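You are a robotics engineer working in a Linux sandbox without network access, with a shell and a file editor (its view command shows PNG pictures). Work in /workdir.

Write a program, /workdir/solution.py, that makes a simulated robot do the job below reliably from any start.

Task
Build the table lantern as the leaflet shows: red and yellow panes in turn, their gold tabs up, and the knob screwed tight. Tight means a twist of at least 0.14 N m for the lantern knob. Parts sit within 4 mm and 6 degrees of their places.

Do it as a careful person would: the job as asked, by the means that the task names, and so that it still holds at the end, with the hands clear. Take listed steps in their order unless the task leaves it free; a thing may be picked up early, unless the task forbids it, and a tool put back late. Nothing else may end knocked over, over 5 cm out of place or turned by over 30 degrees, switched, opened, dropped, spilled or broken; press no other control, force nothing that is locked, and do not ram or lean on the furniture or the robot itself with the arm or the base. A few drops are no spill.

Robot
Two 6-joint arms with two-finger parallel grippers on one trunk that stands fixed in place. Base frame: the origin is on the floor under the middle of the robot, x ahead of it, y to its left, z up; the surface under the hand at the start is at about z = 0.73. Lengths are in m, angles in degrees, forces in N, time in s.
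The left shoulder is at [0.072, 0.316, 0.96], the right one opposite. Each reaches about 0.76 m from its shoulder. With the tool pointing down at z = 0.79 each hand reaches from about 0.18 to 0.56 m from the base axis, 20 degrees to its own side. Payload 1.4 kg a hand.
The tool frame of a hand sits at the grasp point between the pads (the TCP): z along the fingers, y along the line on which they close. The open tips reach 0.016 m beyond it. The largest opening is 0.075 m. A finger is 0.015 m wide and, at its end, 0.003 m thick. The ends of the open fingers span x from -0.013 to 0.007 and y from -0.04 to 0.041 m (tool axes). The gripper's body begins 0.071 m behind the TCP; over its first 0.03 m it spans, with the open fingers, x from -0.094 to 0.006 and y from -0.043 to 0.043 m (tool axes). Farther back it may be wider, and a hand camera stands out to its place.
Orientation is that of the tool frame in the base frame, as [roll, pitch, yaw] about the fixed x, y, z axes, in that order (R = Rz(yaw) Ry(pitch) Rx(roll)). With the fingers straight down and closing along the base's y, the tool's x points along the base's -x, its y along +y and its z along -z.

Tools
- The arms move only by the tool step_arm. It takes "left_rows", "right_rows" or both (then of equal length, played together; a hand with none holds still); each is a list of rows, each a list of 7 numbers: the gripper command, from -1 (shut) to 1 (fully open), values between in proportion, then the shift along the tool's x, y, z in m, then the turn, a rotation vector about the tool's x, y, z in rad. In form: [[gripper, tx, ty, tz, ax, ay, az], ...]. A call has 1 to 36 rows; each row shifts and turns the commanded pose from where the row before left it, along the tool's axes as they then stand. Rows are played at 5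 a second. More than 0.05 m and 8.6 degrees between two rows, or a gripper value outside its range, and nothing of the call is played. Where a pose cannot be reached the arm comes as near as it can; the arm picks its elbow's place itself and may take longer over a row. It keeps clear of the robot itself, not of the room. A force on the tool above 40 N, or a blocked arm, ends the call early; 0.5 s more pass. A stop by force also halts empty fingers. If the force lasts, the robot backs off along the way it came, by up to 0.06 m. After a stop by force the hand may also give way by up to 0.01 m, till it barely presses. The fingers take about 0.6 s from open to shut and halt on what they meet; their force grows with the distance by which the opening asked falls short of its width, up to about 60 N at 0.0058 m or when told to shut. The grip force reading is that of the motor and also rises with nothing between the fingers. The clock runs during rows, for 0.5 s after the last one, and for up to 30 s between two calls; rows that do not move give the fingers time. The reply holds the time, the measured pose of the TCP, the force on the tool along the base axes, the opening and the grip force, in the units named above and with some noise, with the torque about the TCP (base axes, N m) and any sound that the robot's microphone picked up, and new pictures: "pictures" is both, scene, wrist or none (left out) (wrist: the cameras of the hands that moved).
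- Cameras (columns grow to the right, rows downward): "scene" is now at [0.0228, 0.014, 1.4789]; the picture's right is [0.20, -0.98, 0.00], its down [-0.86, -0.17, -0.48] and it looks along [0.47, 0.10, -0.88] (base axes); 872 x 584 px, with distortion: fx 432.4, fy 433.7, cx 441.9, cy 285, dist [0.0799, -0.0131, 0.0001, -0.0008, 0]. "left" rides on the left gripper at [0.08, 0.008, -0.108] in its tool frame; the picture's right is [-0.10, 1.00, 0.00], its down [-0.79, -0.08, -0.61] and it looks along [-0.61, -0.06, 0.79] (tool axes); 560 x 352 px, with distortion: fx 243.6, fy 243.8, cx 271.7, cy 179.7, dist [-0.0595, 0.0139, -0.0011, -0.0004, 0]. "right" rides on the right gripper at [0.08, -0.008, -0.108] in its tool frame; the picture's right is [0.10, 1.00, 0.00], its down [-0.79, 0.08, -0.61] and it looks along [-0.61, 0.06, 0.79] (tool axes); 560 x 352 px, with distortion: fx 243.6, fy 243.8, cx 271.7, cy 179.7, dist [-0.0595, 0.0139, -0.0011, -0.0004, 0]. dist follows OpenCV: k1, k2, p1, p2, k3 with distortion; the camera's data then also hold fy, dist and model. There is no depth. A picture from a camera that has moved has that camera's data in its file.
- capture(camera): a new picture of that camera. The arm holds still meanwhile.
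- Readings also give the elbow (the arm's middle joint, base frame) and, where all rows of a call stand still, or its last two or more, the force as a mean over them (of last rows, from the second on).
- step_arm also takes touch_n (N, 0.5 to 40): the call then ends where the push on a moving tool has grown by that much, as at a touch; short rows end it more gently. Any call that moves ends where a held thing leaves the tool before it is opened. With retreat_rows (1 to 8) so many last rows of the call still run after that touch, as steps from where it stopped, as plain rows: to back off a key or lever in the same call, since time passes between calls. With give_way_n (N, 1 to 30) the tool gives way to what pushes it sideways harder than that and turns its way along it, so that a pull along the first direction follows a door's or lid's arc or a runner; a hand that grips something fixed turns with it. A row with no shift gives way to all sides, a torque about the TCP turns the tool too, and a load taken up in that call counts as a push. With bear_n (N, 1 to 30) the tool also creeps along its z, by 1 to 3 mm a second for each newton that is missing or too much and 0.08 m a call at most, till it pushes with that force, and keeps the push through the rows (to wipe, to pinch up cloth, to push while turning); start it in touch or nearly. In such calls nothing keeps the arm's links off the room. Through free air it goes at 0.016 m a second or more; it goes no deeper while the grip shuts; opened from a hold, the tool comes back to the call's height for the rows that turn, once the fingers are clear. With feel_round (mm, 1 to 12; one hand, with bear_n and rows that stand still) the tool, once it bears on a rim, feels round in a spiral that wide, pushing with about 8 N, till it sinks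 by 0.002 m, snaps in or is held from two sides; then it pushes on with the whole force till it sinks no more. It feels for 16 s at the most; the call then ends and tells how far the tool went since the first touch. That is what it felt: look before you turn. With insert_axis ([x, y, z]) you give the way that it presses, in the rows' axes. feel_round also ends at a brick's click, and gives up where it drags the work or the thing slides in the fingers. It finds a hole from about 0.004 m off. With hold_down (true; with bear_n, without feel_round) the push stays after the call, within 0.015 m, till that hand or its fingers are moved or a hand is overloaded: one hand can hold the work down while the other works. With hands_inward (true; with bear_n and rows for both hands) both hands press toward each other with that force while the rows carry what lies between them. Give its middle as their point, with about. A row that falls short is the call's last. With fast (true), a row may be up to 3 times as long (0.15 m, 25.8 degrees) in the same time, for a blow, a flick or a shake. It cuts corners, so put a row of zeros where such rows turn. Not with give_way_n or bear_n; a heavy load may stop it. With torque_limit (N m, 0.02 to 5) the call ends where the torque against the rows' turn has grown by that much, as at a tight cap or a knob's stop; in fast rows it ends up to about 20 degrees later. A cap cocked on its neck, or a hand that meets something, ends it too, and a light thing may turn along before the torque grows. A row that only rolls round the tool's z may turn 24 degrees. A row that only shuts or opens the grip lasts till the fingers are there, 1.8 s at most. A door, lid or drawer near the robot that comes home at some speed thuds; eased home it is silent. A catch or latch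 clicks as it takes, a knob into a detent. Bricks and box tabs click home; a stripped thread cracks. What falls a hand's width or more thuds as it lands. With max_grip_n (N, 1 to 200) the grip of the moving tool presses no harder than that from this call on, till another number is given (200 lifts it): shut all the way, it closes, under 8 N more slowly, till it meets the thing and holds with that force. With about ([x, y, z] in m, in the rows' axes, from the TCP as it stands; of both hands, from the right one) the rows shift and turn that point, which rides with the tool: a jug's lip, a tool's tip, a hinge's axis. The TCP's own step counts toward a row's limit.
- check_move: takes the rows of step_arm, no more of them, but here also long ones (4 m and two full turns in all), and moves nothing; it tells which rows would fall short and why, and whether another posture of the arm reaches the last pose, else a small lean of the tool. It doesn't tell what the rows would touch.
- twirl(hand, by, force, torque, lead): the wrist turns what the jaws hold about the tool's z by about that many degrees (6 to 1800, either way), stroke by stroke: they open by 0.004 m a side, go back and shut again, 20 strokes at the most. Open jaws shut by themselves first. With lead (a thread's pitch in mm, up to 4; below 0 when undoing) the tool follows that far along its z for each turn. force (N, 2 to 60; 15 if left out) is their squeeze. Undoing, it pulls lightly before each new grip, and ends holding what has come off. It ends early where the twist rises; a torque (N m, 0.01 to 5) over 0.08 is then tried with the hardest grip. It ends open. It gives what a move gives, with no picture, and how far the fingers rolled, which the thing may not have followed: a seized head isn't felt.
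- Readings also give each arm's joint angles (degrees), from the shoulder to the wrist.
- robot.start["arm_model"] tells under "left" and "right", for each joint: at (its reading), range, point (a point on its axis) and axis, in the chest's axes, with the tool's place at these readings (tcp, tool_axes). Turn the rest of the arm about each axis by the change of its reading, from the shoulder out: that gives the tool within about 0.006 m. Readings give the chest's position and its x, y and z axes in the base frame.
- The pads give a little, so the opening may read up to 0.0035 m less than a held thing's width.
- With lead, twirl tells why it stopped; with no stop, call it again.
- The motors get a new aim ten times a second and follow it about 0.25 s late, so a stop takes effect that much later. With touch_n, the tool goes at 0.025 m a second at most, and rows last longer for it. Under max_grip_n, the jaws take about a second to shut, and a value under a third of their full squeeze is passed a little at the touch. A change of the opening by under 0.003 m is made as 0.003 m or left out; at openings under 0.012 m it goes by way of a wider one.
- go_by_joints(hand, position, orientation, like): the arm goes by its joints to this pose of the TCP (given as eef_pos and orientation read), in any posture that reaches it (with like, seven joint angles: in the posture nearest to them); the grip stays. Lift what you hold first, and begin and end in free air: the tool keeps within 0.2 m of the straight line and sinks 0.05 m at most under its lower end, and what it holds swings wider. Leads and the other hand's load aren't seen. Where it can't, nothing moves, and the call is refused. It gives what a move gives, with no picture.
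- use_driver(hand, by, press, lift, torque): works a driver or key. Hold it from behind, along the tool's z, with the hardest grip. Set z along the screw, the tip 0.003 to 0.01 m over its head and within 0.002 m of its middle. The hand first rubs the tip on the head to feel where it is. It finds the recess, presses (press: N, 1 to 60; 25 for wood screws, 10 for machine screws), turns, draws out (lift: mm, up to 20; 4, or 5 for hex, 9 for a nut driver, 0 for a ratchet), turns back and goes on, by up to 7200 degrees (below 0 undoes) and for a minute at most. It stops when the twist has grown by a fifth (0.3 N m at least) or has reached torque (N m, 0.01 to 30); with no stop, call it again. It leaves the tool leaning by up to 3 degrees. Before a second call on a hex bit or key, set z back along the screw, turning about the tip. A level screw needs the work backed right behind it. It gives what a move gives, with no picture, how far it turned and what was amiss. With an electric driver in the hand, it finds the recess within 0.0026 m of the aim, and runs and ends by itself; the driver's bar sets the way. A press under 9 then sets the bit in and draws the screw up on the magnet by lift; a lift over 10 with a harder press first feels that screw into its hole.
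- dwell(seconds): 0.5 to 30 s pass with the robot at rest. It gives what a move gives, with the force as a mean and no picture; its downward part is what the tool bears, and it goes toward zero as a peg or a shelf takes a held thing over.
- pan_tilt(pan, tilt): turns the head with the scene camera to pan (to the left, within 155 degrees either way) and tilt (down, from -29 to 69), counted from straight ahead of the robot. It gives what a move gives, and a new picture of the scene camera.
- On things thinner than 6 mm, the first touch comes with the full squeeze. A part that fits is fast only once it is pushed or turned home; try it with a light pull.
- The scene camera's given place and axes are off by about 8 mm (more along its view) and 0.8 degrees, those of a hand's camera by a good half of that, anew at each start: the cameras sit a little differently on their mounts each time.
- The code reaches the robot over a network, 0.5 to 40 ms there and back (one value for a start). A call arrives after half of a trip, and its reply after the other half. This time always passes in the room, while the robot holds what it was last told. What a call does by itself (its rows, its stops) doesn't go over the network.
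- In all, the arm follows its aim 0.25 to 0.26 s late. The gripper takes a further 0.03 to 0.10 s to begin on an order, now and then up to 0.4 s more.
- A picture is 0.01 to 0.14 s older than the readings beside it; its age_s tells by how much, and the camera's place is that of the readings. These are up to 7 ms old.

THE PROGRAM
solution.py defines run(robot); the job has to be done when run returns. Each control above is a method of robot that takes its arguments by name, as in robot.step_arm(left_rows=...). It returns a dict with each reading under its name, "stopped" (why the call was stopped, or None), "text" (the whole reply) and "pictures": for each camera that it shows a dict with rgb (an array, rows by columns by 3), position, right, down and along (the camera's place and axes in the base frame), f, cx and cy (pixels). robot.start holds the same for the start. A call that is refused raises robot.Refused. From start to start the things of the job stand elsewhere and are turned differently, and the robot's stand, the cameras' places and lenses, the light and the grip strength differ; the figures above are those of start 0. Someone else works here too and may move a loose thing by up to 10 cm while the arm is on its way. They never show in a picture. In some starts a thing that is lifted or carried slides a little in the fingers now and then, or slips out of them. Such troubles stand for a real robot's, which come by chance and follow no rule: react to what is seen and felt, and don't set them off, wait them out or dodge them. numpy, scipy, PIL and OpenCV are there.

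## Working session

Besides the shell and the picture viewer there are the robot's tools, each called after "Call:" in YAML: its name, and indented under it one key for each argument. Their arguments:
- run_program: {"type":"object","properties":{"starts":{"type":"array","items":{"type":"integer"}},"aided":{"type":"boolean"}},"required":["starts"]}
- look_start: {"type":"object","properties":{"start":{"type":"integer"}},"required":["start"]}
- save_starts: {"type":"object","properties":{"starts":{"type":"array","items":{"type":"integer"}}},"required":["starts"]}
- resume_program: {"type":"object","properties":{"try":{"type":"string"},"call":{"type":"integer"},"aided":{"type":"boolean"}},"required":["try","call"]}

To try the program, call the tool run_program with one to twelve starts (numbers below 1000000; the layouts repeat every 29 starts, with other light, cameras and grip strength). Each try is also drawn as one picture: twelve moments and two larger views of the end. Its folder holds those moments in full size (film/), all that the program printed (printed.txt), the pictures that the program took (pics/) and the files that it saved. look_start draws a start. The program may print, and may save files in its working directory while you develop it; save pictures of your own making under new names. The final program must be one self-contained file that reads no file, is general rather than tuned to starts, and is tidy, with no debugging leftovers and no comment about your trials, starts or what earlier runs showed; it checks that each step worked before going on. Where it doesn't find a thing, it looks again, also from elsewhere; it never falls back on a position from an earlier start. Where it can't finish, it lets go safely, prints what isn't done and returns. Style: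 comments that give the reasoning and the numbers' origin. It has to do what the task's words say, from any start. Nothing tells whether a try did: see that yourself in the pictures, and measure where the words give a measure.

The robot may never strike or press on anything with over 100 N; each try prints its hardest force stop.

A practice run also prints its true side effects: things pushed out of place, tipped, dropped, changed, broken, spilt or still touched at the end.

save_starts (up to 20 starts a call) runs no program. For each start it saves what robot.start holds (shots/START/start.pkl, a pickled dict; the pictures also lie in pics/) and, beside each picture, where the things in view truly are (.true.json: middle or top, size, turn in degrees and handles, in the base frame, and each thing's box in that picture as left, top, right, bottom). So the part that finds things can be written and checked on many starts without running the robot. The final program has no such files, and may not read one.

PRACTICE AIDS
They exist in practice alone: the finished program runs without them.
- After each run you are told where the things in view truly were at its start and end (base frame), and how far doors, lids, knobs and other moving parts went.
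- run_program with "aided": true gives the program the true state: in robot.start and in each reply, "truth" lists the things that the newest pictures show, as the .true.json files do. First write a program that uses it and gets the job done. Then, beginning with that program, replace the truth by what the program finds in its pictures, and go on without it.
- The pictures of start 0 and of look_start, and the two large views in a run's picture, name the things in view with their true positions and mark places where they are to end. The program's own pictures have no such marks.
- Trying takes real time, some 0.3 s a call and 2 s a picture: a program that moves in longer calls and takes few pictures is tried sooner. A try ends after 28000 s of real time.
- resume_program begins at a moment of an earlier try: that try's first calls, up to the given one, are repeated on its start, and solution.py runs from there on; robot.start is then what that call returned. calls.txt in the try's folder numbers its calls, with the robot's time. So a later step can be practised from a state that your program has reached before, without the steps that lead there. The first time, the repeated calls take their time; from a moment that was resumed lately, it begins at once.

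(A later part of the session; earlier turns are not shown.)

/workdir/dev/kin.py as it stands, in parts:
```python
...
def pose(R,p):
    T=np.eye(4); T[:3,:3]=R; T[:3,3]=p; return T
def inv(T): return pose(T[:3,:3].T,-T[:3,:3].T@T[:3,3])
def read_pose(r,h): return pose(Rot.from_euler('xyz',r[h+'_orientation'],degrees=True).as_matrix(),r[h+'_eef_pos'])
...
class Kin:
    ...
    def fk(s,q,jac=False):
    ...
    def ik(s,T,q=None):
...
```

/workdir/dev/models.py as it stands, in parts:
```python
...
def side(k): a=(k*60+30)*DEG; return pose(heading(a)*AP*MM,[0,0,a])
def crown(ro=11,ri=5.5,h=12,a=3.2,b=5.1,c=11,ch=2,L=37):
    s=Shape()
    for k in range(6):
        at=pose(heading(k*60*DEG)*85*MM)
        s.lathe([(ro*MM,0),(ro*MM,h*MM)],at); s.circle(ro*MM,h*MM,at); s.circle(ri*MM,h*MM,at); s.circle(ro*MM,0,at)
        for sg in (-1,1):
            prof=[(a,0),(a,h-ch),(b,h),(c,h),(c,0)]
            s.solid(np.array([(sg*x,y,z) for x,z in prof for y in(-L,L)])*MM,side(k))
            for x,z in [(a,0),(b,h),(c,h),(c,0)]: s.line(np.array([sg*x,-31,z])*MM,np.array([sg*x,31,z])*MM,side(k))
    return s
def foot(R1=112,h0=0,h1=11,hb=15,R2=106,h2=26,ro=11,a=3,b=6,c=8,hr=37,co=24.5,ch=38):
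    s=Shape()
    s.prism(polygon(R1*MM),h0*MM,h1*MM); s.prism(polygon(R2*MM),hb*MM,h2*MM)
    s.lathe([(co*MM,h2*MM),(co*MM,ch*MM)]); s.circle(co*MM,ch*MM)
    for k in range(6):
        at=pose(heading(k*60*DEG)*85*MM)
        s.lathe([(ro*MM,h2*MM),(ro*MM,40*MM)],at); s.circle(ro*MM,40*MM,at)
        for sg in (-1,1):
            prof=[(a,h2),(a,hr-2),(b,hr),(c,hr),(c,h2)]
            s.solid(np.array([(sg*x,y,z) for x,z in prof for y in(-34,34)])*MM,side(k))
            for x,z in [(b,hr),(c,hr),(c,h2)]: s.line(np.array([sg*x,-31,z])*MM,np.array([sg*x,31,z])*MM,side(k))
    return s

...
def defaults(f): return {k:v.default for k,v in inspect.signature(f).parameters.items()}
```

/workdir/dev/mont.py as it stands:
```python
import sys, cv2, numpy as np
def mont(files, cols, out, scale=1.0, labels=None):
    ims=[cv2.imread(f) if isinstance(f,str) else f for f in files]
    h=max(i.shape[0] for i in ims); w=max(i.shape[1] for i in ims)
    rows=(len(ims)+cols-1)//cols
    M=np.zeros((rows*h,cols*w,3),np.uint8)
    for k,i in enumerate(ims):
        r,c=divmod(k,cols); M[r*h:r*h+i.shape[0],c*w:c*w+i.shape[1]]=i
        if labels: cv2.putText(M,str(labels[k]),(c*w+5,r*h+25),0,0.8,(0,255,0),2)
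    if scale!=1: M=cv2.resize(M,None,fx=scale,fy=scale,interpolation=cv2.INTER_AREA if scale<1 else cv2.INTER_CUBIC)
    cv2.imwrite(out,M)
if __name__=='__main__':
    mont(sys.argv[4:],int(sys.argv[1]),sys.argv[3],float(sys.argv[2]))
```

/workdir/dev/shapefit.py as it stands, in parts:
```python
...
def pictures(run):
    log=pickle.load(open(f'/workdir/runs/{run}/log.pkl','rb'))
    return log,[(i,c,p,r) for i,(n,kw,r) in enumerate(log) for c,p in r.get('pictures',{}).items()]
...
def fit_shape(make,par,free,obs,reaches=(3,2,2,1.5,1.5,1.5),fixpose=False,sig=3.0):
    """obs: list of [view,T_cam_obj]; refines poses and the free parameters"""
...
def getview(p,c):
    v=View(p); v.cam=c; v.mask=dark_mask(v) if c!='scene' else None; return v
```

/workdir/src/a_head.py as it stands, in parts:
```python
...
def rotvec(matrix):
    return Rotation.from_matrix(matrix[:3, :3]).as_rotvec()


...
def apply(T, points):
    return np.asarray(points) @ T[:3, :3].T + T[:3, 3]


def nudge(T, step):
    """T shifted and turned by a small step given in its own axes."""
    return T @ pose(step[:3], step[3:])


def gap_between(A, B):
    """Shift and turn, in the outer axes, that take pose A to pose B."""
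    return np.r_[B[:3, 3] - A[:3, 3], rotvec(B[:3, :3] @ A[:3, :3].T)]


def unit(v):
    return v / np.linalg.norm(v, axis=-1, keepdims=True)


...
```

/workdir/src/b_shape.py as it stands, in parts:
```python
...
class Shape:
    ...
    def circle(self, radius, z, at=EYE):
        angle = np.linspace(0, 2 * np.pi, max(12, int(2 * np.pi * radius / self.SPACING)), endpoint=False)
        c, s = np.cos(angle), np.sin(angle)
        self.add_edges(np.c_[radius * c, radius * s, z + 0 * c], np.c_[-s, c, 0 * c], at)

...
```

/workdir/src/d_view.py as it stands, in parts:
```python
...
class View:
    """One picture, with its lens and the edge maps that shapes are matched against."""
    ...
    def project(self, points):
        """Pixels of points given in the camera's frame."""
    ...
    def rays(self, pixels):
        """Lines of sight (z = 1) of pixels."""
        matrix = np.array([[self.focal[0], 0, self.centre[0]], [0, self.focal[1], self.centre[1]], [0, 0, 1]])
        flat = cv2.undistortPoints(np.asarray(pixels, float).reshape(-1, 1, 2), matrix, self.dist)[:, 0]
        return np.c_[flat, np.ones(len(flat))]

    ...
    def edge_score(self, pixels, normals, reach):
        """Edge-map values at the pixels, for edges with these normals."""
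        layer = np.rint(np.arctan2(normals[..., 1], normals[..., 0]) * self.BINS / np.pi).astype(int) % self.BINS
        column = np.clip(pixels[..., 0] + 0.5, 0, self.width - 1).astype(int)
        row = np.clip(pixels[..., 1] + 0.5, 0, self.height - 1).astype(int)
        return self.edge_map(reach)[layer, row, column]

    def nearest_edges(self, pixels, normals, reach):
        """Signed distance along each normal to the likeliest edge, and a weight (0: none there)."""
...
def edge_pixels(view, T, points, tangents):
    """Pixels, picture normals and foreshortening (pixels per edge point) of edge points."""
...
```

```bash
cd /workdir; cat > dev/t4.py <<'E'
exec(open('/workdir/dev/shapefit.py').read())
import kin as K
from scipy.optimize import least_squares
IDX=K.IDX
def load(run,h):
    log,pics=pictures(run); Tf,Tc,out=pickle.load(open(f'/workdir/dev/pnp_{run}.pkl','rb')); k=K.Kin(log[0][2],h)
    o=[x for x in out if x[1]==h]
    Xs=[inv(K.read_pose(x[3],h))@x[2] for x in o]
    Xm=pose(np.mean([x[:3,3] for x in Xs],0),Rotation.from_matrix([x[:3,:3] for x in Xs]).mean().as_matrix())
    Q=[np.radians(r[h+'_joint angles'])[IDX] if h+'_joint angles' in r else None for n,kw,r in log]
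    D=[]
    for i,c,cam,r,it in o:
        q=k.ik(cam@inv(Xm),Q[i])[0]
        last=np.zeros(6)
        pl=np.zeros(6)
        for a,b in zip([x for x in Q[:i] if x is not None],[x for x in Q[1:i+1] if x is not None]): pl=np.clip(pl+(b-a)/DEG/0.5,-1,1)
        good=[(j,x) for j,x in enumerate(it) if x[1]>300 and x[1]/x[2]>0.65]
        if good: D.append(dict(i=i,q=q,dir=pl,obs=good,cam=cam))
    return k,Xm,Tf,Tc,D
def torques(k,q):
    T,J,P,A=k.fk(q,True)
    hand=apply(T,[-0.044,0,-0.11])
    ms=[(1,(P[1]+P[2])/2,1.3),(2,(P[2]+P[3])/2,0.9),(3,(P[3]+apply(T,[-0.044,0,-0.166]))/2,0.45),(4,apply(T,[-0.044,0,-0.16]),0.4),(5,hand+T[:3,0]*0.008,0.7)]
    return np.array([sum(np.dot(A[j],np.cross(c-P[j],[0,0,-9.81*m])) for l,c,m in ms if l>=j) for j in range(6)])
if __name__=='__main__':
  for run in ['005_start28','005_start27']:
    for h in ['left','right']:
        k,Xm,Tf,Tc,D=load(run,h)
        for d in D: d['tau']=torques(k,d['q'])
        print(run,h,len(D)); 
        if run=='005_start28': print(Xm)
        # per-picture joint errors with a shared mount
        def feats(d): return np.c_[np.eye(6),np.diag(d['tau']),np.diag(np.tanh(d['tau']/0.05)),np.diag(d['dir'])]
        sig=np.r_[[1*DEG]*6,[0.5*DEG,0.5*DEG,0.5*DEG,2*DEG,2*DEG,2*DEG],[1*DEG]*6,[0.5*DEG]*6,[.003]*3,[.4*DEG]*3,[.0004,.0004,.3*DEG]*2]
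        def err(x,d):
            C=nudge(k.fk(d['q']+feats(d)@x[:24])@Xm,x[24:30]); out=[]
            for j,(T,g,t,H) in d['obs']:
                O=nudge([Tf,Tc][j],[*x[30+3*j:32+3*j],0,0,0,x[32+3*j]])
                E=inv(C)@O@inv(T); e=np.r_[E[:3,3],rotvec(E)]
                Cov=np.linalg.inv(H)*1.0+np.diag([.0003**2]*3+[(.05*DEG)**2]*3)
                out.append((e,np.linalg.cholesky(np.linalg.inv(Cov)).T@e,C,O@inv(T)))
            return out
        f=lambda z: np.r_[np.concatenate([o[1] for d in D for o in err(z*sig,d)]),z]
        s=least_squares(f,np.zeros(len(sig)),loss='soft_l1',f_scale=2,max_nfev=15); x=s.x*sig
        print(' off',x[:6]/DEG,'\n comp',x[6:12]/DEG,'\n play',x[12:18]/DEG,'\n dir',x[18:24]/DEG,'\n mount',x[24:27]*1000,x[27:30]/DEG)
        R=[]
        for d in D:
            e,w,C,Ct=err(x,d)[0]; T,J,_,_=k.fk(d['q']); g=gap_between(C@inv(Xm),Ct@inv(Xm)); R.append(np.r_[g[:3]*1000,g[3:]/DEG,np.linalg.solve(J,g)/DEG])
        R=np.array(R); print(' rms',np.sqrt((R**2).mean(0)).round(2),'\n med',np.median(np.abs(R),0).round(2))
        if run=='005_start28' and h=='right':
            for d,r in zip(D,R): print(d['i'],(feats(d)@x[:24]/DEG+r[6:]).round(1),d['tau'].round(2),d['dir'].round(0))
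E
cd dev; python3 t4.py
```

```text
005_start28 left 43
[[-0.0983 -0.7868 -0.6093  0.0797]
 [ 0.9952 -0.0778 -0.06    0.0077]
 [-0.0002 -0.6122  0.7907 -0.1075]
 [ 0.      0.      0.      1.    ]]
 off [-0.5699 -0.27   -0.0209  0.3216  0.083   0.7856] 
 comp [-0.      0.0755  0.1225  0.3416 -1.0692 -0.0588] 
 play [-0.     -0.27   -0.0209 -0.0075  0.2147 -0.1551] 
 dir [-0.1364 -0.0567 -0.021   0.0386 -0.0358 -0.0781] 
 mount [-1.123   2.492  -0.2259] [ 0.3535  0.0539 -0.0498]Traceback (most recent call last):
    m, n = a.shape[-2:]
    ^^^^
ValueError: not enough values to unpack (expected 2, got 1)

During handling of the above exception, another exception occurred:

Traceback (most recent call last):
  File "/workdir/dev/t4.py", line 48, in <module>
    e,w,C,Ct=err(x,d)[0]; T,J,_,_=k.fk(d['q']); g=gap_between(C@inv(Xm),Ct@inv(Xm)); R.append(np.r_[g[:3]*1000,g[3:]/DEG,np.linalg.solve(J,g)/DEG])
                                                                                                                         ~~~~~~~~~~~~~~~^^^^^
numpy.linalg.LinAlgError: 1-dimensional array given. Array must be at least two-dimensional
```

```bash
cd /workdir/dev; sed -i "s/T,J,_,_=k.fk(d\['q'\]); g=/T,J,_,_=k.fk(d['q'],True); g=/" t4.py; python3 t4.py
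```

```text
005_start28 left 43
[[-0.0983 -0.7868 -0.6093  0.0797]
 [ 0.9952 -0.0778 -0.06    0.0077]
 [-0.0002 -0.6122  0.7907 -0.1075]
 [ 0.      0.      0.      1.    ]]
 off [-0.5699 -0.27   -0.0209  0.3216  0.083   0.7856] 
 comp [-0.      0.0755  0.1225  0.3416 -1.0692 -0.0588] 
 play [-0.     -0.27   -0.0209 -0.0075  0.2147 -0.1551] 
 dir [-0.1364 -0.0567 -0.021   0.0386 -0.0358 -0.0781] 
 mount [-1.123   2.492  -0.2259] [ 0.3535  0.0539 -0.0498]
 rms [2.03 1.14 1.4  0.3  0.48 0.13 0.72 0.62 0.53 0.33 0.68 0.64] 
 med [1.45 0.72 0.92 0.29 0.46 0.08 0.48 0.33 0.37 0.2  0.42 0.49]
005_start28 right 43
[[ 0.097  -0.787  -0.6093  0.0797]
 [ 0.9953  0.0768  0.0592 -0.0078]
 [ 0.0002 -0.6122  0.7907 -0.108 ]
 [ 0.      0.      0.      1.    ]]
 off [-1.0964  0.0068 -0.2238  1.9098 -1.4026 -1.5516] 
 comp [-0.      0.0669  0.0989  0.3697 -0.6265  0.4461] 
 play [-0.      0.0068 -0.2238  0.0716  0.1524 -0.1447] 
 dir [-0.1738 -0.0318  0.008  -0.0273 -0.1229 -0.0894] 
 mount [3.5846 1.0472 3.3979] [-0.14    0.1439 -0.3142]
 rms [1.55 1.57 1.97 0.38 0.36 0.14 0.46 0.68 0.86 0.68 0.48 0.43] 
 med [1.09 0.74 0.95 0.19 0.28 0.07 0.25 0.55 0.6  0.4  0.33 0.16]
0 [-0.8  1.2 -1.   2.5 -0.9 -1. ] [ 0.    9.3   4.91 -0.03  0.05 -0.  ] [0. 0. 0. 0. 0. 0.]
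4 [-1.8 -0.2 -1.6  4.1 -0.8 -1.9] [0.   6.05 5.13 0.19 0.07 0.01] [ 1.  1. -1. -1. -1. -1.]
5 [-0.6 -0.   0.9  1.6 -0.7 -1.2] [ 0.    8.62  5.39  0.53  0.07 -0.02] [ 1.  1. -1. -1.  1.  1.]
6 [-0.7  0.2  0.   2.5 -1.3 -1.5] [ 0.    3.57  5.72  0.78 -0.03  0.01] [-1. -1.  1. -1.  1. -1.]
7 [-0.9 -1.2  1.2  1.6 -1.4 -1.5] [ 0.    1.7   5.23  0.3   0.13 -0.02] [-1. -1.  1.  1. -1.  1.]
8 [-0.2  0.9 -1.   2.7 -0.1 -0.6] [ 0.    9.13  4.93  0.31  0.16 -0.02] [ 1.  1. -1.  1. -1. -1.]
9 [-0.9  1.5 -1.3  3.2 -1.1 -1.3] [ 0.    8.    5.48  0.53 -0.11  0.02] [ 1. -1.  1. -1.  1. -1.]
10 [-0.9 -0.4  0.3  2.2 -1.3 -1.4] [0.   2.72 5.35 0.55 0.19 0.03] [-1. -1.  1. -1. -1. -1.]
11 [-1.3 -0.3  0.3  2.3 -1.5 -1.6] [0.   2.43 5.44 0.63 0.18 0.03] [ 1. -1.  1. -1.  1.  1.]
12 [-0.9 -0.5  0.4  2.2 -1.3 -1.4] [0.   2.62 5.35 0.56 0.19 0.03] [-1.  1. -1.  1. -1. -1.]
14 [-1.3 -0.2  0.2  2.3 -1.5 -1.6] [0.   2.73 5.36 0.56 0.2  0.03] [ 1. -1.  1. -1.  0.  1.]
15 [-0.9  1.2 -0.9  2.6 -1.1 -1.4] [ 0.    7.89  5.03  0.1   0.09 -0.01] [ 1.  1. -1.  1.  1.  1.]
16 [-0.7 -0.5  0.6  1.4 -1.1 -1. ] [ 0.    2.97  4.51  0.01  0.31 -0.01] [-1. -1.  1. -1. -1.  1.]
17 [-1.2  0.5 -0.5  2.4 -1.3 -1.3] [ 0.    5.13  5.04  0.1   0.08 -0.01] [ 1.  1. -1.  1.  1. -1.]
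18 [-0.7  0.6 -0.4  2.4 -0.5 -1. ] [ 0.    6.72  5.16  0.22  0.22 -0.03] [ 1.  1. -1. -1. -1. -1.]
19 [-0.7  0.1  0.1  2.3 -1.2 -1.5] [ 0.    4.92  5.46  0.54  0.04 -0.  ] [-1. -1.  1. -1.  1.  1.]
20 [-0.7  0.7 -0.4  2.6 -0.9 -1. ] [ 0.    4.91  5.37  0.46 -0.1   0.02] [ 1. -0.  1.  1.  1. -1.]
21 [-0.4  0.1 -0.1  2.8 -0.4 -1.7] [0.   4.22 5.83 0.99 0.04 0.02] [-1. -1.  1. -1. -1.  1.]
22 [-0.7  0.1  0.   2.6 -0.8 -1.7] [0.   4.4  5.82 1.   0.03 0.02] [ 1.  1. -1. -1.  1.  1.]
23 [-0.4  0.1  0.   2.6 -0.5 -1.6] [0.   4.18 5.85 1.01 0.03 0.02] [-1. -1.  1. -1. -1. -1.]
25 [-0.7 -0.2  0.1  2.7 -0.6 -1.6] [0.   4.04 5.83 0.99 0.04 0.02] [1. 1. 1. 0. 1. 1.]
26 [-0.4 -0.3  0.4  1.8 -0.7 -1.1] [ 0.    4.83  5.39  0.44  0.25 -0.03] [-1.  1. -1.  1. -1.  1.]
27 [-2.1  0.6 -0.6  3.  -1.6 -2.7] [0.   3.   4.93 0.05 0.17 0.  ] [-1. -1. -1.  1.  1. -1.]
28 [-1.  -0.1  0.7  1.5 -0.9 -1.4] [ 0.    5.81  5.03  0.4   0.32 -0.03] [ 1.  1.  1. -1. -1.  1.]
29 [-1.1  0.   0.3  2.1 -1.1 -1.4] [ 0.    4.35  5.29  0.44  0.11 -0.02] [ 1. -1.  1.  1.  1. -1.]
30 [-1.3 -0.4  0.7  1.4 -1.3 -1.8] [ 0.    5.98  4.37 -0.34  0.23 -0.03] [-1.  1. -1.  1. -1. -1.]
31 [-1.   0.7 -0.2  2.4 -1.6 -1.6] [ 0.    6.99  5.34  0.4  -0.09  0.01] [ 1.  1. -1. -1.  1.  1.]
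32 [-1.1 -0.4  2.1  0.7 -0.9 -1.5] [ 0.   10.97  5.24  0.31  0.04 -0.01] [ 1.  1. -1.  1. -1.  1.]
33 [-1.1  0.3  1.   1.5 -1.  -1.5] [ 0.   11.54  5.17  0.32  0.04 -0.01] [ 1.  1. -1.  1. -1.  1.]
34 [-0.8  0.1  1.6  1.1 -1.1 -1.4] [ 0.   11.16  5.2   0.27  0.04 -0.01] [-0. -1.  1. -1. -1. -0.]
36 [-1.1 -0.5  2.   0.7 -0.8 -1.4] [ 0.   10.98  5.24  0.33  0.04 -0.01] [ 0.  1. -1.  1. -1.  0.]
37 [-0.3 -1.1  0.1  2.8 -0.6 -0.7] [ 0.    1.88  5.4   0.5  -0.    0.02] [-1. -1.  1. -1. -1. -1.]
38 [-0.7  0.2 -0.   2.1 -0.4 -1. ] [ 0.    7.03  5.05  0.12  0.13 -0.01] [ 1.  1. -1.  1. -1.  1.]
39 [-0.3  1.2 -1.   3.2 -0.7 -1.1] [ 0.    2.77  5.78  0.92 -0.11  0.04] [ 1. -1.  1. -1.  1. -1.]
40 [-0.5  2.  -1.7  3.3 -1.5  0.1] [ 0.    5.19  4.28 -0.51 -0.2  -0.01] [ 1.  1. -1.  1.  1. -1.]
41 [-0.7  0.4  0.6  1.6 -0.8 -1.4] [ 0.   10.56  5.09  0.21  0.07 -0.01] [-1.  1. -1. -1. -1.  1.]
42 [-0.4  1.  -0.7  2.9 -0.5 -1.4] [0.   5.33 5.77 0.82 0.03 0.03] [-1. -1.  1. -1. -1. -1.]
43 [-1.  -0.5  0.7  1.6 -1.5 -1.6] [ 0.    5.98  4.61  0.03  0.3  -0.01] [-1.  1.  1.  1. -1.  1.]
44 [-1.4 -0.3  0.6  1.7 -1.4 -1.6] [ 0.    5.8   4.59  0.07  0.31 -0.01] [ 1. -1.  1. -1. -1.  1.]
45 [-1.1 -0.5  0.8  1.5 -1.6 -1.5] [ 0.    5.86  4.57  0.02  0.31 -0.01] [-1.  0. -1.  1. -1. -1.]
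47 [-1.6 -0.3  0.8  1.6 -1.7 -1.8] [ 0.    6.04  4.52 -0.01  0.31 -0.01] [ 1. -1.  1. -1. -1.  1.]
77 [-1.1  0.7 -0.   2.1 -1.2 -1.3] [ 0.    9.13  5.13  0.18 -0.   -0.  ] [ 1.  1. -1.  1.  1.  1.]
82 [-1.   0.8 -0.2  2.3 -1.2 -1.3] [ 0.    9.13  5.13  0.18 -0.   -0.  ] [ 1.  1. -1.  1.  1.  1.]
005_start27 left 40
 off [-0.5225 -0.0247  0.4436  1.4413  0.9213 -3.2956] 
 comp [ 0.      0.0282 -0.134   0.2188 -1.4838  0.0166] 
 play [-0.     -0.0247  0.4436  0.0675  0.1795  0.0138] 
 dir [-0.1998 -0.0173  0.0298 -0.015  -0.0725 -0.1125] 
 mount [ 9.0596 -0.4069 -4.9973] [0.0668 0.1276 0.2052]
 rms [1.96 1.99 1.69 0.42 0.46 0.13 0.59 0.81 0.91 0.6  0.54 0.61] 
 med [1.05 1.58 1.16 0.25 0.31 0.09 0.45 0.5  0.6  0.43 0.36 0.38]
005_start27 right 35
 off [-0.5334 -0.1199 -0.1793  3.3553  1.2561 -0.6666] 
 comp [0.     0.0378 0.0954 0.4475 0.6779 0.1393] 
 play [-0.     -0.1199 -0.1793  0.0794  0.0872  0.1511] 
 dir [-0.172  -0.085  -0.0311 -0.0454 -0.0352 -0.0653] 
 mount [-1.2912 -2.3764 -0.1177] [ 0.3864 -0.1066 -0.1478]
 rms [3.15 1.38 2.17 0.41 0.54 0.26 0.56 1.23 2.42 1.59 0.66 0.53] 
 med [0.67 0.71 0.7  0.17 0.19 0.08 0.23 0.32 0.43 0.32 0.25 0.27]
```

```bash
cd /workdir/dev; cat > t5.py <<'E'
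exec(open('/workdir/dev/shapefit.py').read()); exec(open('/workdir/dev/models.py').read())
fo=[];co=[]
for run in ['005_start28','005_start27']:
    log,pics=pictures(run); Tf,Tc,out=pickle.load(open(f'/workdir/dev/pnp_{run}.pkl','rb')); P={(i,c):p for i,c,p,r in pics}
    for i,c,cam,r,it in out[::2]:
        v=getview(P[i,c],c)
        if it[0][1]>900 and it[0][1]/it[0][2]>0.75: fo.append([v,it[0][0]])
        if it[1][1]>700 and it[1][1]/it[1][2]>0.75: co.append([v,it[1][0]])
print(len(fo),len(co))
fit_shape(foot,defaults(foot),['R1','h0','h1','hb','R2','h2','ro','b','c','hr','co','ch'],fo,reaches=(2,2,1.5,1.5,1.5))
fit_shape(crown,defaults(crown),['ro','ri','h','a','b','c'],co,reaches=(2,1.5,1.5,1.5))
E
python3 t5.py
python3 - <<'E'
s=open('t4.py').read()
s=s.replace("[.0004,.0004,.3*DEG]*2]","[.0004,.0004,.3*DEG]*2,[.002]*3,[.5*DEG]*3,[.002]*3]")
s=s.replace("C=nudge(k.fk(d['q']+feats(d)@x[:24])@Xm,x[24:30]); out=[]","""T,J,P,A=k.fk(d['q']+feats(d)@x[:24],True); T[:3,3]+=x[42]*unit(P[2]-P[1])+x[43]*unit(P[3]-P[2])+x[44]*T[:3,2]*0
            B=pose(P[0]); C=nudge(B,x[36:42])@inv(B)@nudge(T@Xm,x[24:30]); out=[]""")
s=s.replace("x[27:30]/DEG)","x[27:30]/DEG,'\\n base',x[36:39]*1000,x[39:42]/DEG,x[42:]*1000,'obj',x[30:36]*1000)").replace("if run=='005_start28' and h=='right'","if 0").replace("if run=='005_start28': print(Xm)","")
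open('t4.py','w').write(s)
E
python3 t4.py
```

```text
40 20
{'R1': 111.97, 'h0': 2.3, 'h1': 11.77, 'hb': 16.44, 'R2': 106.11, 'h2': 26.16, 'ro': 11.08, 'a': 3.0, 'b': 5.78, 'c': 8.36, 'hr': 37.23, 'co': 24.7, 'ch': 38.01} [0.83 0.8  0.83 0.82 0.77 0.81 0.87 0.85 0.81 0.84 0.88 0.89 0.79 0.79 0.88 0.84 0.89 0.84 0.9  0.92]
{'ro': 11.08, 'ri': 5.08, 'h': 11.51, 'a': 3.19, 'b': 4.93, 'c': 10.93, 'ch': 2.0, 'L': 37.0} [0.9  0.89 0.92 0.94 0.9  0.88 0.88 0.88 0.87 0.83 0.79 0.91 0.82 0.78 0.75 0.78 0.78 0.8  0.79 0.79]
005_start28 left 43
 off [-0.1097  0.1631 -0.0269  0.7806 -0.1664  0.9741] 
 comp [ 0.      0.0469  0.0074  0.4075  0.5563 -0.0438] 
 play [-0.      0.1631 -0.0269  0.0412  0.1509  0.0296] 
 dir [-0.1455 -0.0352 -0.0058 -0.0235 -0.0549 -0.057 ] 
 mount [-1.3675  0.9784  1.3412] [ 0.3951  0.1268 -0.0126] 
 base [ 1.6975  1.6686 -1.1626] [ 0.1617 -1.0639  0.0279] [-0.0054  0.8024  0.    ] obj [-0.0181  0.073   4.2183  0.033  -0.0004  0.7381]
 rms [0.96 0.71 0.83 0.19 0.2  0.09 0.37 0.28 0.3  0.22 0.35 0.35] 
 med [0.58 0.55 0.45 0.14 0.13 0.06 0.13 0.19 0.16 0.17 0.1  0.16]
005_start28 right 43
 off [-0.4439  0.1568  0.1056  1.8003 -1.6811 -1.489 ] 
 comp [-0.      0.0467  0.0102  0.2827  0.549   0.1397] 
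 play [ 0.      0.1568  0.1056  0.1493  0.1189 -0.0392] 
 dir [-0.162  -0.0498 -0.0076 -0.0432 -0.086  -0.0837] 
 mount [2.6343 1.9929 3.0086] [ 0.0462  0.2671 -0.1718] 
 base [ 9.1288 -0.4991 -1.8571] [-0.1915 -0.8337 -0.1093] [0.2983 0.1996 0.    ] obj [ 0.0569 -0.1346  1.8667 -0.0001 -0.2926 -0.5886]
 rms [0.86 1.41 1.62 0.21 0.17 0.09 0.28 0.42 0.75 0.61 0.21 0.28] 
 med [0.41 0.5  0.59 0.1  0.14 0.05 0.12 0.17 0.26 0.21 0.12 0.12]
005_start27 left 40
 off [ 0.3249  0.1796  0.496   1.1215  0.7632 -3.2117] 
 comp [ 0.      0.0422 -0.0748  0.5539  1.0375 -0.0587] 
 play [0.     0.1796 0.496  0.0834 0.0805 0.0251] 
 dir [-0.1863 -0.0269  0.0253 -0.0102 -0.0411 -0.0851] 
 mount [ 9.3638 -2.1407 -2.0001] [0.2333 0.1151 0.1909] 
 base [ 8.2348 -0.1662  2.1493] [-0.1178 -0.9926 -0.0807] [0.7488 1.0818 0.    ] obj [-0.5901  0.0269  3.8589  0.431  -0.3607  5.4222]
 rms [1.82 1.78 1.62 0.41 0.4  0.11 0.52 0.79 0.91 0.6  0.51 0.51] 
 med [0.71 1.19 0.85 0.26 0.2  0.05 0.38 0.4  0.55 0.35 0.36 0.32]
005_start27 right 35
 off [ 0.1253  0.1324 -0.1726  3.4503  1.1608 -0.6139] 
 comp [-0.      0.0181  0.0931  0.3166  0.7148  0.0821] 
 play [-0.      0.1324 -0.1726  0.0993  0.1257 -0.0094] 
 dir [-0.1473 -0.0622 -0.0406 -0.0413 -0.0476 -0.0571] 
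 mount [-1.6213 -0.9523 -0.9623] [ 0.5771 -0.0185 -0.0549] 
 base [14.1088  1.3706 -2.5331] [ 0.0006 -0.7457  0.0313] [-0.0771  0.3628  0.    ] obj [-0.4238  0.1867  0.6764  0.303  -0.5741  3.1721]
 rms [2.91 1.16 2.   0.35 0.48 0.26 0.48 1.17 2.3  1.53 0.52 0.54] 
 med [0.58 0.79 0.51 0.21 0.16 0.09 0.25 0.27 0.31 0.21 0.22 0.33]
```

```bash
cd /workdir/dev; sed -i 's/def foot(R1=112,h0=0,h1=11,hb=15,R2=106,h2=26,ro=11,a=3,b=6,c=8,hr=37,co=24.5,ch=38)/def foot(R1=112,h0=3,h1=12,hb=17,R2=106,h2=26.3,ro=11.05,a=3,b=5.8,c=8.3,hr=37.3,co=24.7,ch=38)/; s/def crown(ro=11,ri=5.5,/def crown(ro=11.05,ri=5.2,/; s/a=3.2,b=5.1/a=3.2,b=5/' models.py; sed -i 's/reaches=(2,2,1.5,1.5,1.5))/reaches=(2,2,2,2,2,1.5,1.5,1.5,1.5,1.5,1.5,1.5))/; s/reaches=(2,1.5,1.5,1.5))/reaches=(2,2,1.5,1.5,1.5,1.5,1.5,1.5))/' t5.py; python3 t5.py
```

```text
40 20
{'R1': 111.96, 'h0': 2.33, 'h1': 11.8, 'hb': 16.46, 'R2': 106.11, 'h2': 26.18, 'ro': 11.08, 'a': 3.0, 'b': 5.77, 'c': 8.38, 'hr': 37.28, 'co': 24.69, 'ch': 38.01} [0.83 0.81 0.84 0.81 0.77 0.81 0.86 0.84 0.81 0.84 0.89 0.89 0.8  0.78 0.88 0.83 0.9  0.84 0.91 0.92]
{'ro': 11.08, 'ri': 5.07, 'h': 11.49, 'a': 3.2, 'b': 4.93, 'c': 10.93, 'ch': 2.0, 'L': 37.0} [0.9  0.89 0.92 0.94 0.9  0.88 0.88 0.89 0.87 0.83 0.8  0.91 0.83 0.78 0.76 0.78 0.78 0.8  0.79 0.8 ]
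```

```bash
cd /workdir/dev; sed -i 's/h0=3,h1=12,hb=17,R2=106,h2=26.3,ro=11.05/h0=2.3,h1=11.8,hb=16.5,R2=106.1,h2=26.2,ro=11.08/; s/def crown(ro=11.05,ri=5.2,h=12,a=3.2,b=5,c=11/def crown(ro=11.08,ri=5.1,h=11.7,a=3.2,b=4.95,c=10.95/' models.py; (python3 t3.py 005_start27 > /tmp/o27 &  python3 t3.py 005_start28 > /tmp/o28; wait); python3 t4.py
```

```text
005_start28 left 43
 off [-0.0962  0.1659 -0.0451  0.7445 -0.1545  0.9855] 
 comp [0.     0.0531 0.0226 0.413  0.6043 0.0165] 
 play [ 0.      0.1659 -0.0451  0.0356  0.1332 -0.0002] 
 dir [-0.1451 -0.0453 -0.0053 -0.0172 -0.0547 -0.0618] 
 mount [-1.3764  1.2982  1.2665] [ 0.4153  0.1269 -0.0136] 
 base [ 1.7913  1.6911 -1.2779] [ 0.1166 -1.0987  0.0244] [-0.112   0.7563  0.    ] obj [ 0.0295  0.0688  4.1858  0.0808 -0.01    0.5806]
 rms [0.59 0.45 0.39 0.11 0.14 0.07 0.26 0.17 0.22 0.16 0.24 0.23] 
 med [0.31 0.25 0.33 0.05 0.11 0.03 0.09 0.1  0.13 0.09 0.09 0.11]
005_start28 right 43
 off [-0.435   0.1588  0.0349  1.8121 -1.6777 -1.484 ] 
 comp [0.     0.0444 0.0413 0.2405 0.5532 0.0983] 
 play [-0.      0.1588  0.0349  0.1471  0.108   0.0145] 
 dir [-0.165  -0.052  -0.0095 -0.0444 -0.0846 -0.0738] 
 mount [2.6769 2.0029 2.9396] [ 0.0179  0.2622 -0.1764] 
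 base [ 9.2146 -0.3386 -2.2088] [-0.1587 -0.8717 -0.1072] [-0.1174  0.0835  0.    ] obj [-0.0974 -0.0794  1.7607 -0.1468 -0.2228 -0.4319]
 rms [0.71 0.63 0.6  0.11 0.12 0.07 0.16 0.24 0.32 0.23 0.15 0.16] 
 med [0.32 0.25 0.31 0.05 0.07 0.04 0.09 0.12 0.14 0.11 0.07 0.07]
005_start27 left 40
 off [ 0.3344  0.1057  0.4749  1.0531  0.7777 -3.2108] 
 comp [ 0.      0.051  -0.0234  0.4015  0.7865  0.0127] 
 play [-0.      0.1057  0.4749  0.0896  0.086   0.0608] 
 dir [-0.178  -0.0276  0.0223 -0.0068 -0.0452 -0.0839] 
 mount [ 9.3308 -1.5124 -2.6484] [0.2204 0.1243 0.1986] 
 base [ 8.4303 -0.2738  0.9142] [-0.1632 -1.0788 -0.0833] [0.8209 1.2926 0.    ] obj [-0.6476  0.0219  3.8053  0.4691 -0.3675  4.6479]
 rms [1.37 0.97 0.87 0.2  0.28 0.08 0.33 0.49 0.58 0.37 0.3  0.31] 
 med [0.67 0.54 0.52 0.12 0.13 0.04 0.17 0.22 0.24 0.2  0.18 0.19]
005_start27 right 42
 off [ 0.1566 -0.0353  0.0177  3.5508  1.1986 -0.6015] 
 comp [-0.      0.0407  0.0261  0.3105  0.5525  0.1888] 
 play [-0.     -0.0353  0.0177  0.1167  0.1243  0.0611] 
 dir [-0.1503 -0.053  -0.0282 -0.0379 -0.05   -0.055 ] 
 mount [-1.6209 -1.0189 -1.3059] [ 0.5121 -0.0279 -0.0596] 
 base [14.3862  1.3643 -4.1008] [ 0.0726 -0.6773  0.0392] [0.256  0.6564 0.    ] obj [-0.3354  0.2032  1.5897  0.2253 -0.5574  3.5375]
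 rms [1.43 1.21 1.24 0.3  0.29 0.12 0.36 0.58 1.06 0.79 0.4  0.34] 
 med [0.75 0.6  0.85 0.17 0.18 0.06 0.21 0.27 0.39 0.31 0.24 0.24]
```

```bash
cd /workdir
python3 - <<'E'
import sys,cv2,pickle,numpy as np; sys.path.insert(0,'dev')
from mont import mont
log=pickle.load(open('runs/005_start28/log.pkl','rb'))
ims=[]
for i in [77,79,81]:
    r=log[i][2]; p=r['pictures']['right']; print(r['right_finger_gap'])
    im=(255*(p['rgb'][120:,40:480,::-1]/255.)**0.55).astype('uint8'); im=cv2.resize(im,None,fx=3,fy=3,interpolation=cv2.INTER_CUBIC)
    for x in range(40,480,20):
        cv2.putText(im,str(x),((x-40)*3-10,12),0,0.4,(0,0,255),1)
        for y in range(120,352,20): cv2.circle(im,((x-40)*3+1,(y-120)*3+1),1,(0,255,0),-1)
    for y in range(140,352,20): cv2.putText(im,str(y),(0,(y-120)*3+4),0,0.4,(0,0,255),1)
    ims.append(im)
mont([ims[0],ims[2]],1,'view/a.png')
E
```

```text
0.075
0.038
0.0
```

View /workdir/view/a.png

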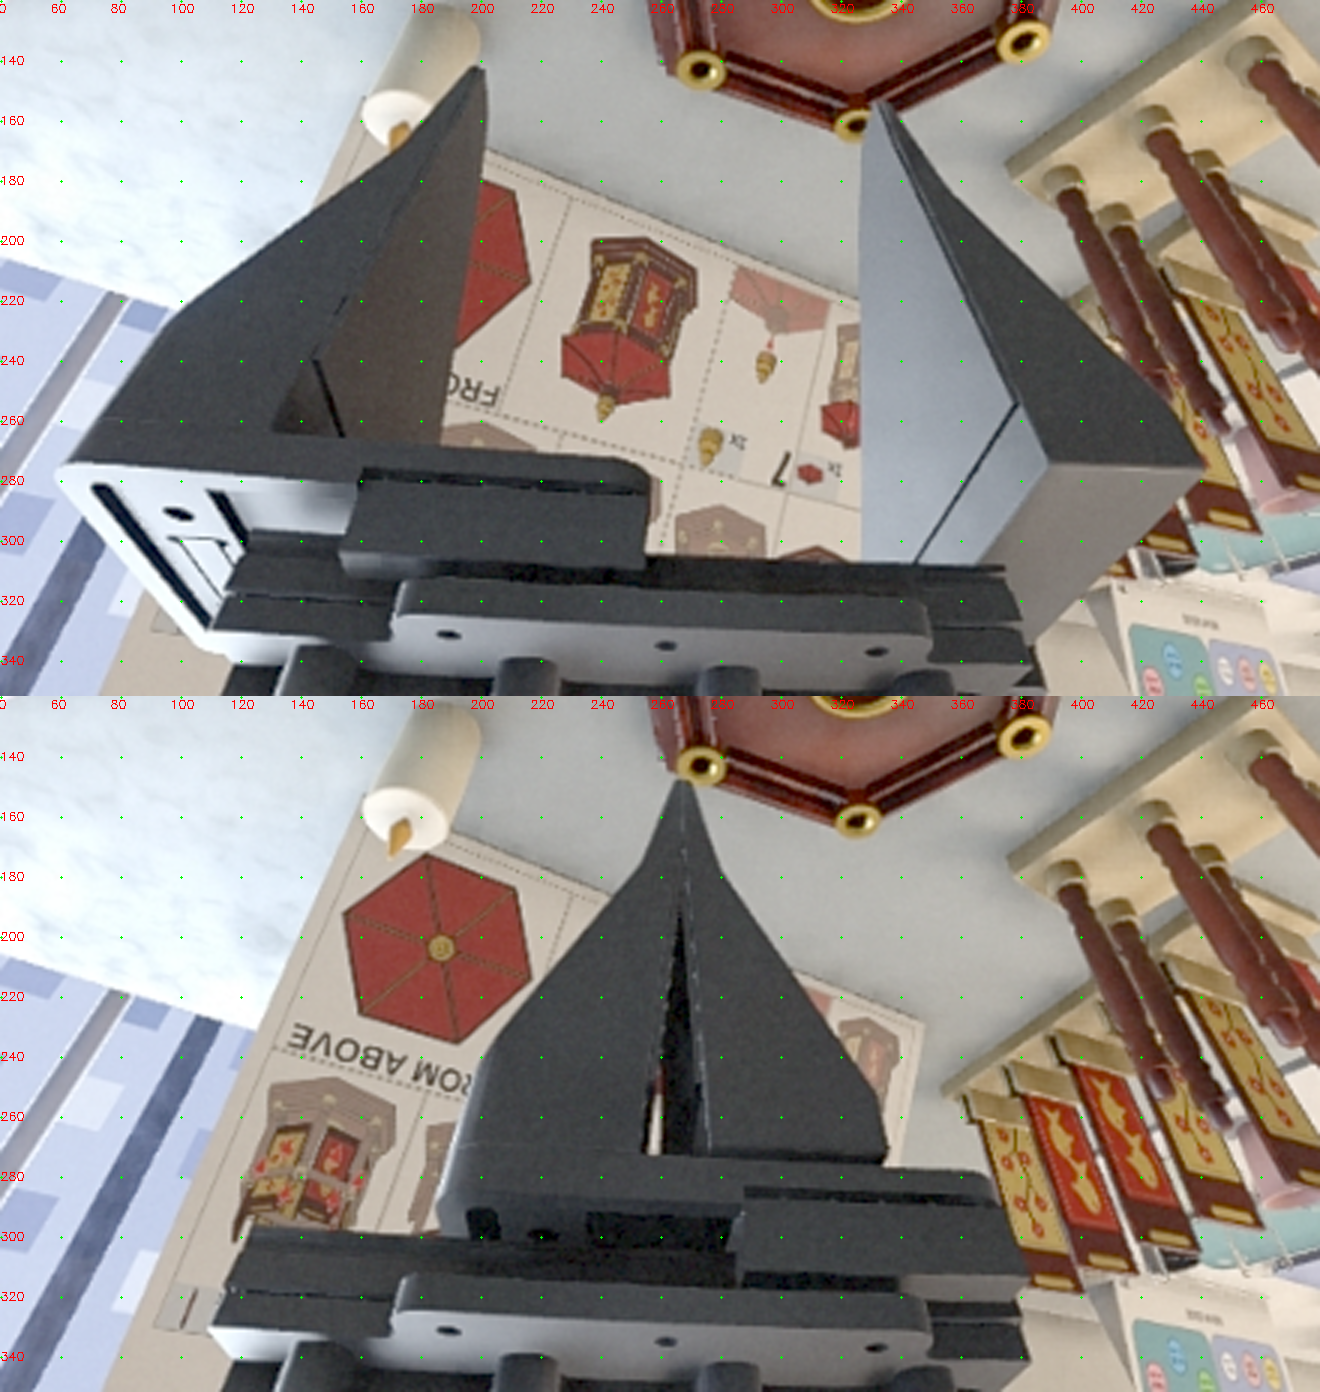

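```bash
cd /workdir/dev; cat > t6.py <<'E'
exec(open('/workdir/dev/shapefit.py').read()); exec(open('/workdir/dev/models.py').read())
import kin as K
log,pics=pictures('005_start28'); r=log[77][2]; v=getview(r['pictures']['right'],'right')
Xm=nudge(inv(K.read_pose(r,'right'))@v.read,[.0027,.002,.0029,0,0.26*DEG,-0.18*DEG])
def ray(X_,Y_): return Xm[:3,:3]@v.rays([[40+(X_-1)/3,120+((Y_%696)-1)/3]])[0]
def tri(a,b,sg):
    A=np.c_[ray(*a),-ray(*b)]; t=np.linalg.lstsq(A,[0,sg*0.0375,0],rcond=None)[0]; return (Xm[:3,3]+t[1]*ray(*b))*1000
def onplane(a,y): d=ray(*a); return (Xm[:3,3]+d*(y-Xm[1,3])/d[1])*1000
for n,a,b,sg in [('tip',(473,66),(678,781),-1),('knee',(402,152),(640,865),-1),('sh',(165,325),(495,1035),-1),('base',(57,465),(437,1205),-1),('bar',(650,480),(1000,1190),-1),('barlow',(645,568),(1022,1275),-1),('padline',(315,355),(650,1075),-1),
   ('tip',(885,101),(688,781),1),('knee',(945,190),(722,865),1),('sh',(1170,410),(875,1090),1),('base',(1203,467),(888,1160),1),('inner base',(1048,462),(710,1152),1)]:
    print(n,tri(a,b,sg).round(1))
for a,y in [((485,69),-.0375),((488,115),-.0378),((465,290),-.0388),((440,445),-.040),((874,103),.0375),((861,150),.0378),((861,330),.0388),((861,560),.040),((1018,403),.0395),((915,562),.0395)]: print(a,onplane(a,y).round(1))
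for a in [(240,530),(1003,567),(1045,690),(395,590),(930,610)]: d=ray(*a); print(a,((Xm[:3,3]+d*(-0.071-Xm[2,3])/d[2])*1000).round(1))
E
python3 t6.py
```

```text
tip [ 8.  -0.6  9.9]
knee [  6.2  -6.1 -14.2]
sh [  9.1 -20.7 -52.5]
base [  6.  -22.6 -71.5]
bar [  6.7  35.5 -67.3]
barlow [  5.6  35.5 -75.8]
padline [  8.1  -2.6 -55.9]
tip [ 7.7  1.3 10.8]
knee [  6.2   7.1 -12.5]
sh [  7.3  23.8 -55.6]
base [  6.9  23.6 -64.4]
inner base [  7.6   4.1 -64.9]
(485, 69) [  4.4 -37.5  15.8]
(488, 115) [ -6.5 -37.8  16.3]
(465, 290) [-31.8 -38.8  -7.8]
(440, 445) [-50.9 -40.  -30.1]
(874, 103) [ 6.1 37.5 13. ]
(861, 150) [-5.4 37.8 13.5]
(861, 330) [-29.2  38.8 -13.4]
(861, 560) [-56.5  40.  -45.5]
(1018, 403) [ 10.1  39.5 -57.9]
(915, 562) [-30.2  39.5 -57.7]
(240, 530) [ -2.6 -44.5 -71. ]
(1003, 567) [ -2.3  38.1 -71. ]
(1045, 690) [-42.2  60.4 -71. ]
(395, 590) [-15.1 -30.3 -71. ]
(930, 610) [-14.2  33.4 -71. ]
```

```bash
cd /workdir/dev; cat > t7.py <<'E'
exec(open('/workdir/dev/shapefit.py').read())
import kin as K
sys.path.insert(0,'/workdir/dev'); from mont import mont
par=dict(xn=7,zt=14.5,t0=1.0,yk=6.5,ys=20.5,xf0=-6.5,xf1=-50,y0=0.0,y1=2.0,zk=-13)
def lines(p,gap):
    out=[]
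    for sg in (-1,1):
        h=gap*500
        A=[p['xn'],sg*(h+p['y0']+p['t0']),p['zt']]; Bk=[p['xn'],sg*(h+p['yk']),p['zk']]; C=[p['xn'],sg*(h+p['ys']),-50]
        out+=[(A,Bk,10),(Bk,C,12)]
        if gap>0.03:
            F0=[p['xf0'],sg*(h+p['y0']),p['zt']]; F1=[p['xf1'],sg*(h+p['y1']*45/65),-30]; N0=[p['xn'],sg*(h+p['y0']),p['zt']]; N1=[p['xn'],sg*(h+p['y1']),-50]
            out+=[(F0,F1,14),(N0,F0,4),(N0,N1,14)]
    P=[];T=[]
    for a,b,n in out:
        a=np.array(a)*MM;b=np.array(b)*MM; s=np.linspace(0.1,0.92,n)[:,None]; P.append(a+s*(b-a)); T.append(np.tile(unit(b-a),(n,1)))
    return np.vstack(P),np.vstack(T)
G=[]
for s in range(29):
    d=pickle.load(open(f'/workdir/shots/{s}/start.pkl','rb'))
    for h in ['left','right']:
        v=View(d['pictures'][h]); v.gap=d[h+'_finger_gap']; g=dict(s=s,h=h,X=inv(K.read_pose(d,h))@v.read,V=[v],x=np.zeros(6)); G.append(g)
        if s in (27,28):
            log,pics=pictures(f'005_start{s}')
            for i,c,p,r in pics:
                if c==h and (r[h+'_finger_gap']<0.07 or i%6==0): v=View(p); v.gap=r[h+'_finger_gap']; g['V'].append(v)
sig=np.array([.003]*3+[.3*DEG]*3); keys=list(par)
rng=np.random.default_rng(0)
for g in G:
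    v=g['V'][0]; P,t=lines(par,v.gap); T=inv(g['X']); u,n,l=edge_pixels(v,T,P,t); C=apply(T,P)
    xs=rng.normal(size=(6000,3))*0.004
    for reach in (5,3,1):
        sc=v.edge_score(v.project(C[None]-xs[:,None]),n[None],reach).mean(1)-0.003*((xs/.003)**2).sum(1); b=xs[sc.argmax()]; xs=b+rng.normal(size=(1500,3))*0.0003*reach
    g['x'][:3]=b; v.maps={}
for reach in (3,3,2,2,2,1.5,1.5,1.5):
    S=np.eye(len(keys))/3**2; b=np.zeros(len(keys)); st=[]
    for g in G:
        A=np.diag(1/sig**2); gr=-g['x']/sig**2; B=np.zeros((6,len(keys))); qs=[]
        for v in g['V']:
            P,t=lines(par,v.gap); T=inv(nudge(g['X'],g['x'])); u,n,l=edge_pixels(v,T,P,t); d,w=v.nearest_edges(u,n,reach); qs.append(((abs(d)<.6)&(w>.2)).mean()); w=w/(1+(d/(0.25*reach))**2)/0.7**2
            Jp=np.stack([((v.project(apply(inv(nudge(g['X'],g['x']+e)),P))-u)*n).sum(1)/1e-5 for e in np.eye(6)*1e-5],1)
            Js=np.stack([((v.project(apply(T,lines({**par,k:par[k]+1e-3},v.gap)[0]))-u)*n).sum(1)/1e-3 for k in keys],1)
            A+=Jp.T@(Jp*w[:,None]); gr+=Jp.T@(w*d); B+=Jp.T@(Js*w[:,None]); S+=Js.T@(Js*w[:,None]); b+=Js.T@(w*d)
        S-=B.T@np.linalg.solve(A,B); b-=B.T@np.linalg.solve(A,gr); st.append((A,B,gr)); g['q']=np.mean(qs)
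    x=np.linalg.solve(S,b)
    for k,dx in zip(keys,x): par[k]+=dx
    for g,(A,B,gr) in zip(G,st): g['x']+=np.linalg.solve(A,gr-B@x)
print({k:round(float(v),2) for k,v in par.items()})
for h in ['left','right']:
    x=np.array([g['x'] for g in G if g['h']==h]); print(h,'mean',x.mean(0)[:3]*1000,x.mean(0)[3:]/DEG,'std',x.std(0)[:3]*1000,x.std(0)[3:]/DEG); print(np.array([g['q'] for g in G if g['h']==h]).round(2))
    print(np.std([g['X'][:3,3] for g in G if g['h']==h],0),np.mean([g['X'][:3] for g in G if g['h']==h],0))
for g in G[-4:]: print(g['s'],g['h'],g['x'][:3]*1000,g['x'][3:]/DEG)
E
python3 t7.py
```

```text
{'xn': 5.96, 'zt': 12.77, 't0': 3.43, 'yk': 7.31, 'ys': 23.09, 'xf0': -6.83, 'xf1': -46.96, 'y0': -0.58, 'y1': 3.03, 'zk': -12.29}
left mean [ 0.6463  0.1108 -0.118 ] [ 0.0126  0.1113 -0.0463] std [3.3343 1.9521 5.0575] [0.1613 0.1799 0.1944]
[0.96 0.94 0.91 0.86 0.82 0.88 0.88 0.86 0.95 0.84 0.95 0.9  0.94 0.94 0.78 0.99 0.93 0.89 0.88 0.87 0.94 0.88 0.97 0.92 0.92 0.95 0.91 0.8  0.84]
[0.0004 0.0003 0.0002] [[-0.0973 -0.7871 -0.6092  0.0797]
 [ 0.9953 -0.077  -0.0595  0.0078]
 [-0.0001 -0.6121  0.7908 -0.1076]]
right mean [-0.8676 -0.278   0.0891] [0.0195 0.1122 0.027 ] std [3.132  2.151  4.2782] [0.1759 0.1595 0.2394]
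[0.96 0.94 0.91 0.87 0.95 0.92 0.97 0.94 0.92 0.93 0.96 0.97 0.96 0.93 0.95 0.94 0.81 0.94 0.94 0.95 0.93 0.99 0.96 0.94 0.96 0.93 0.95 0.74 0.84]
[0.0003 0.0003 0.0002] [[ 0.0977 -0.7871 -0.6091  0.0798]
 [ 0.9952  0.0772  0.06   -0.0079]
 [-0.0002 -0.612   0.7908 -0.1083]]
27 left [ 9.6763 -0.2935 -3.1153] [0.3432 0.123  0.4224]
27 right [-3.2158 -1.0918 -1.0137] [ 0.553   0.4499 -0.3035]
28 left [-0.2905  1.7184  0.542 ] [ 0.3108 -0.0756  0.3222]
28 right [2.2298 2.286  3.264 ] [-0.0526  0.3681 -0.0565]
```

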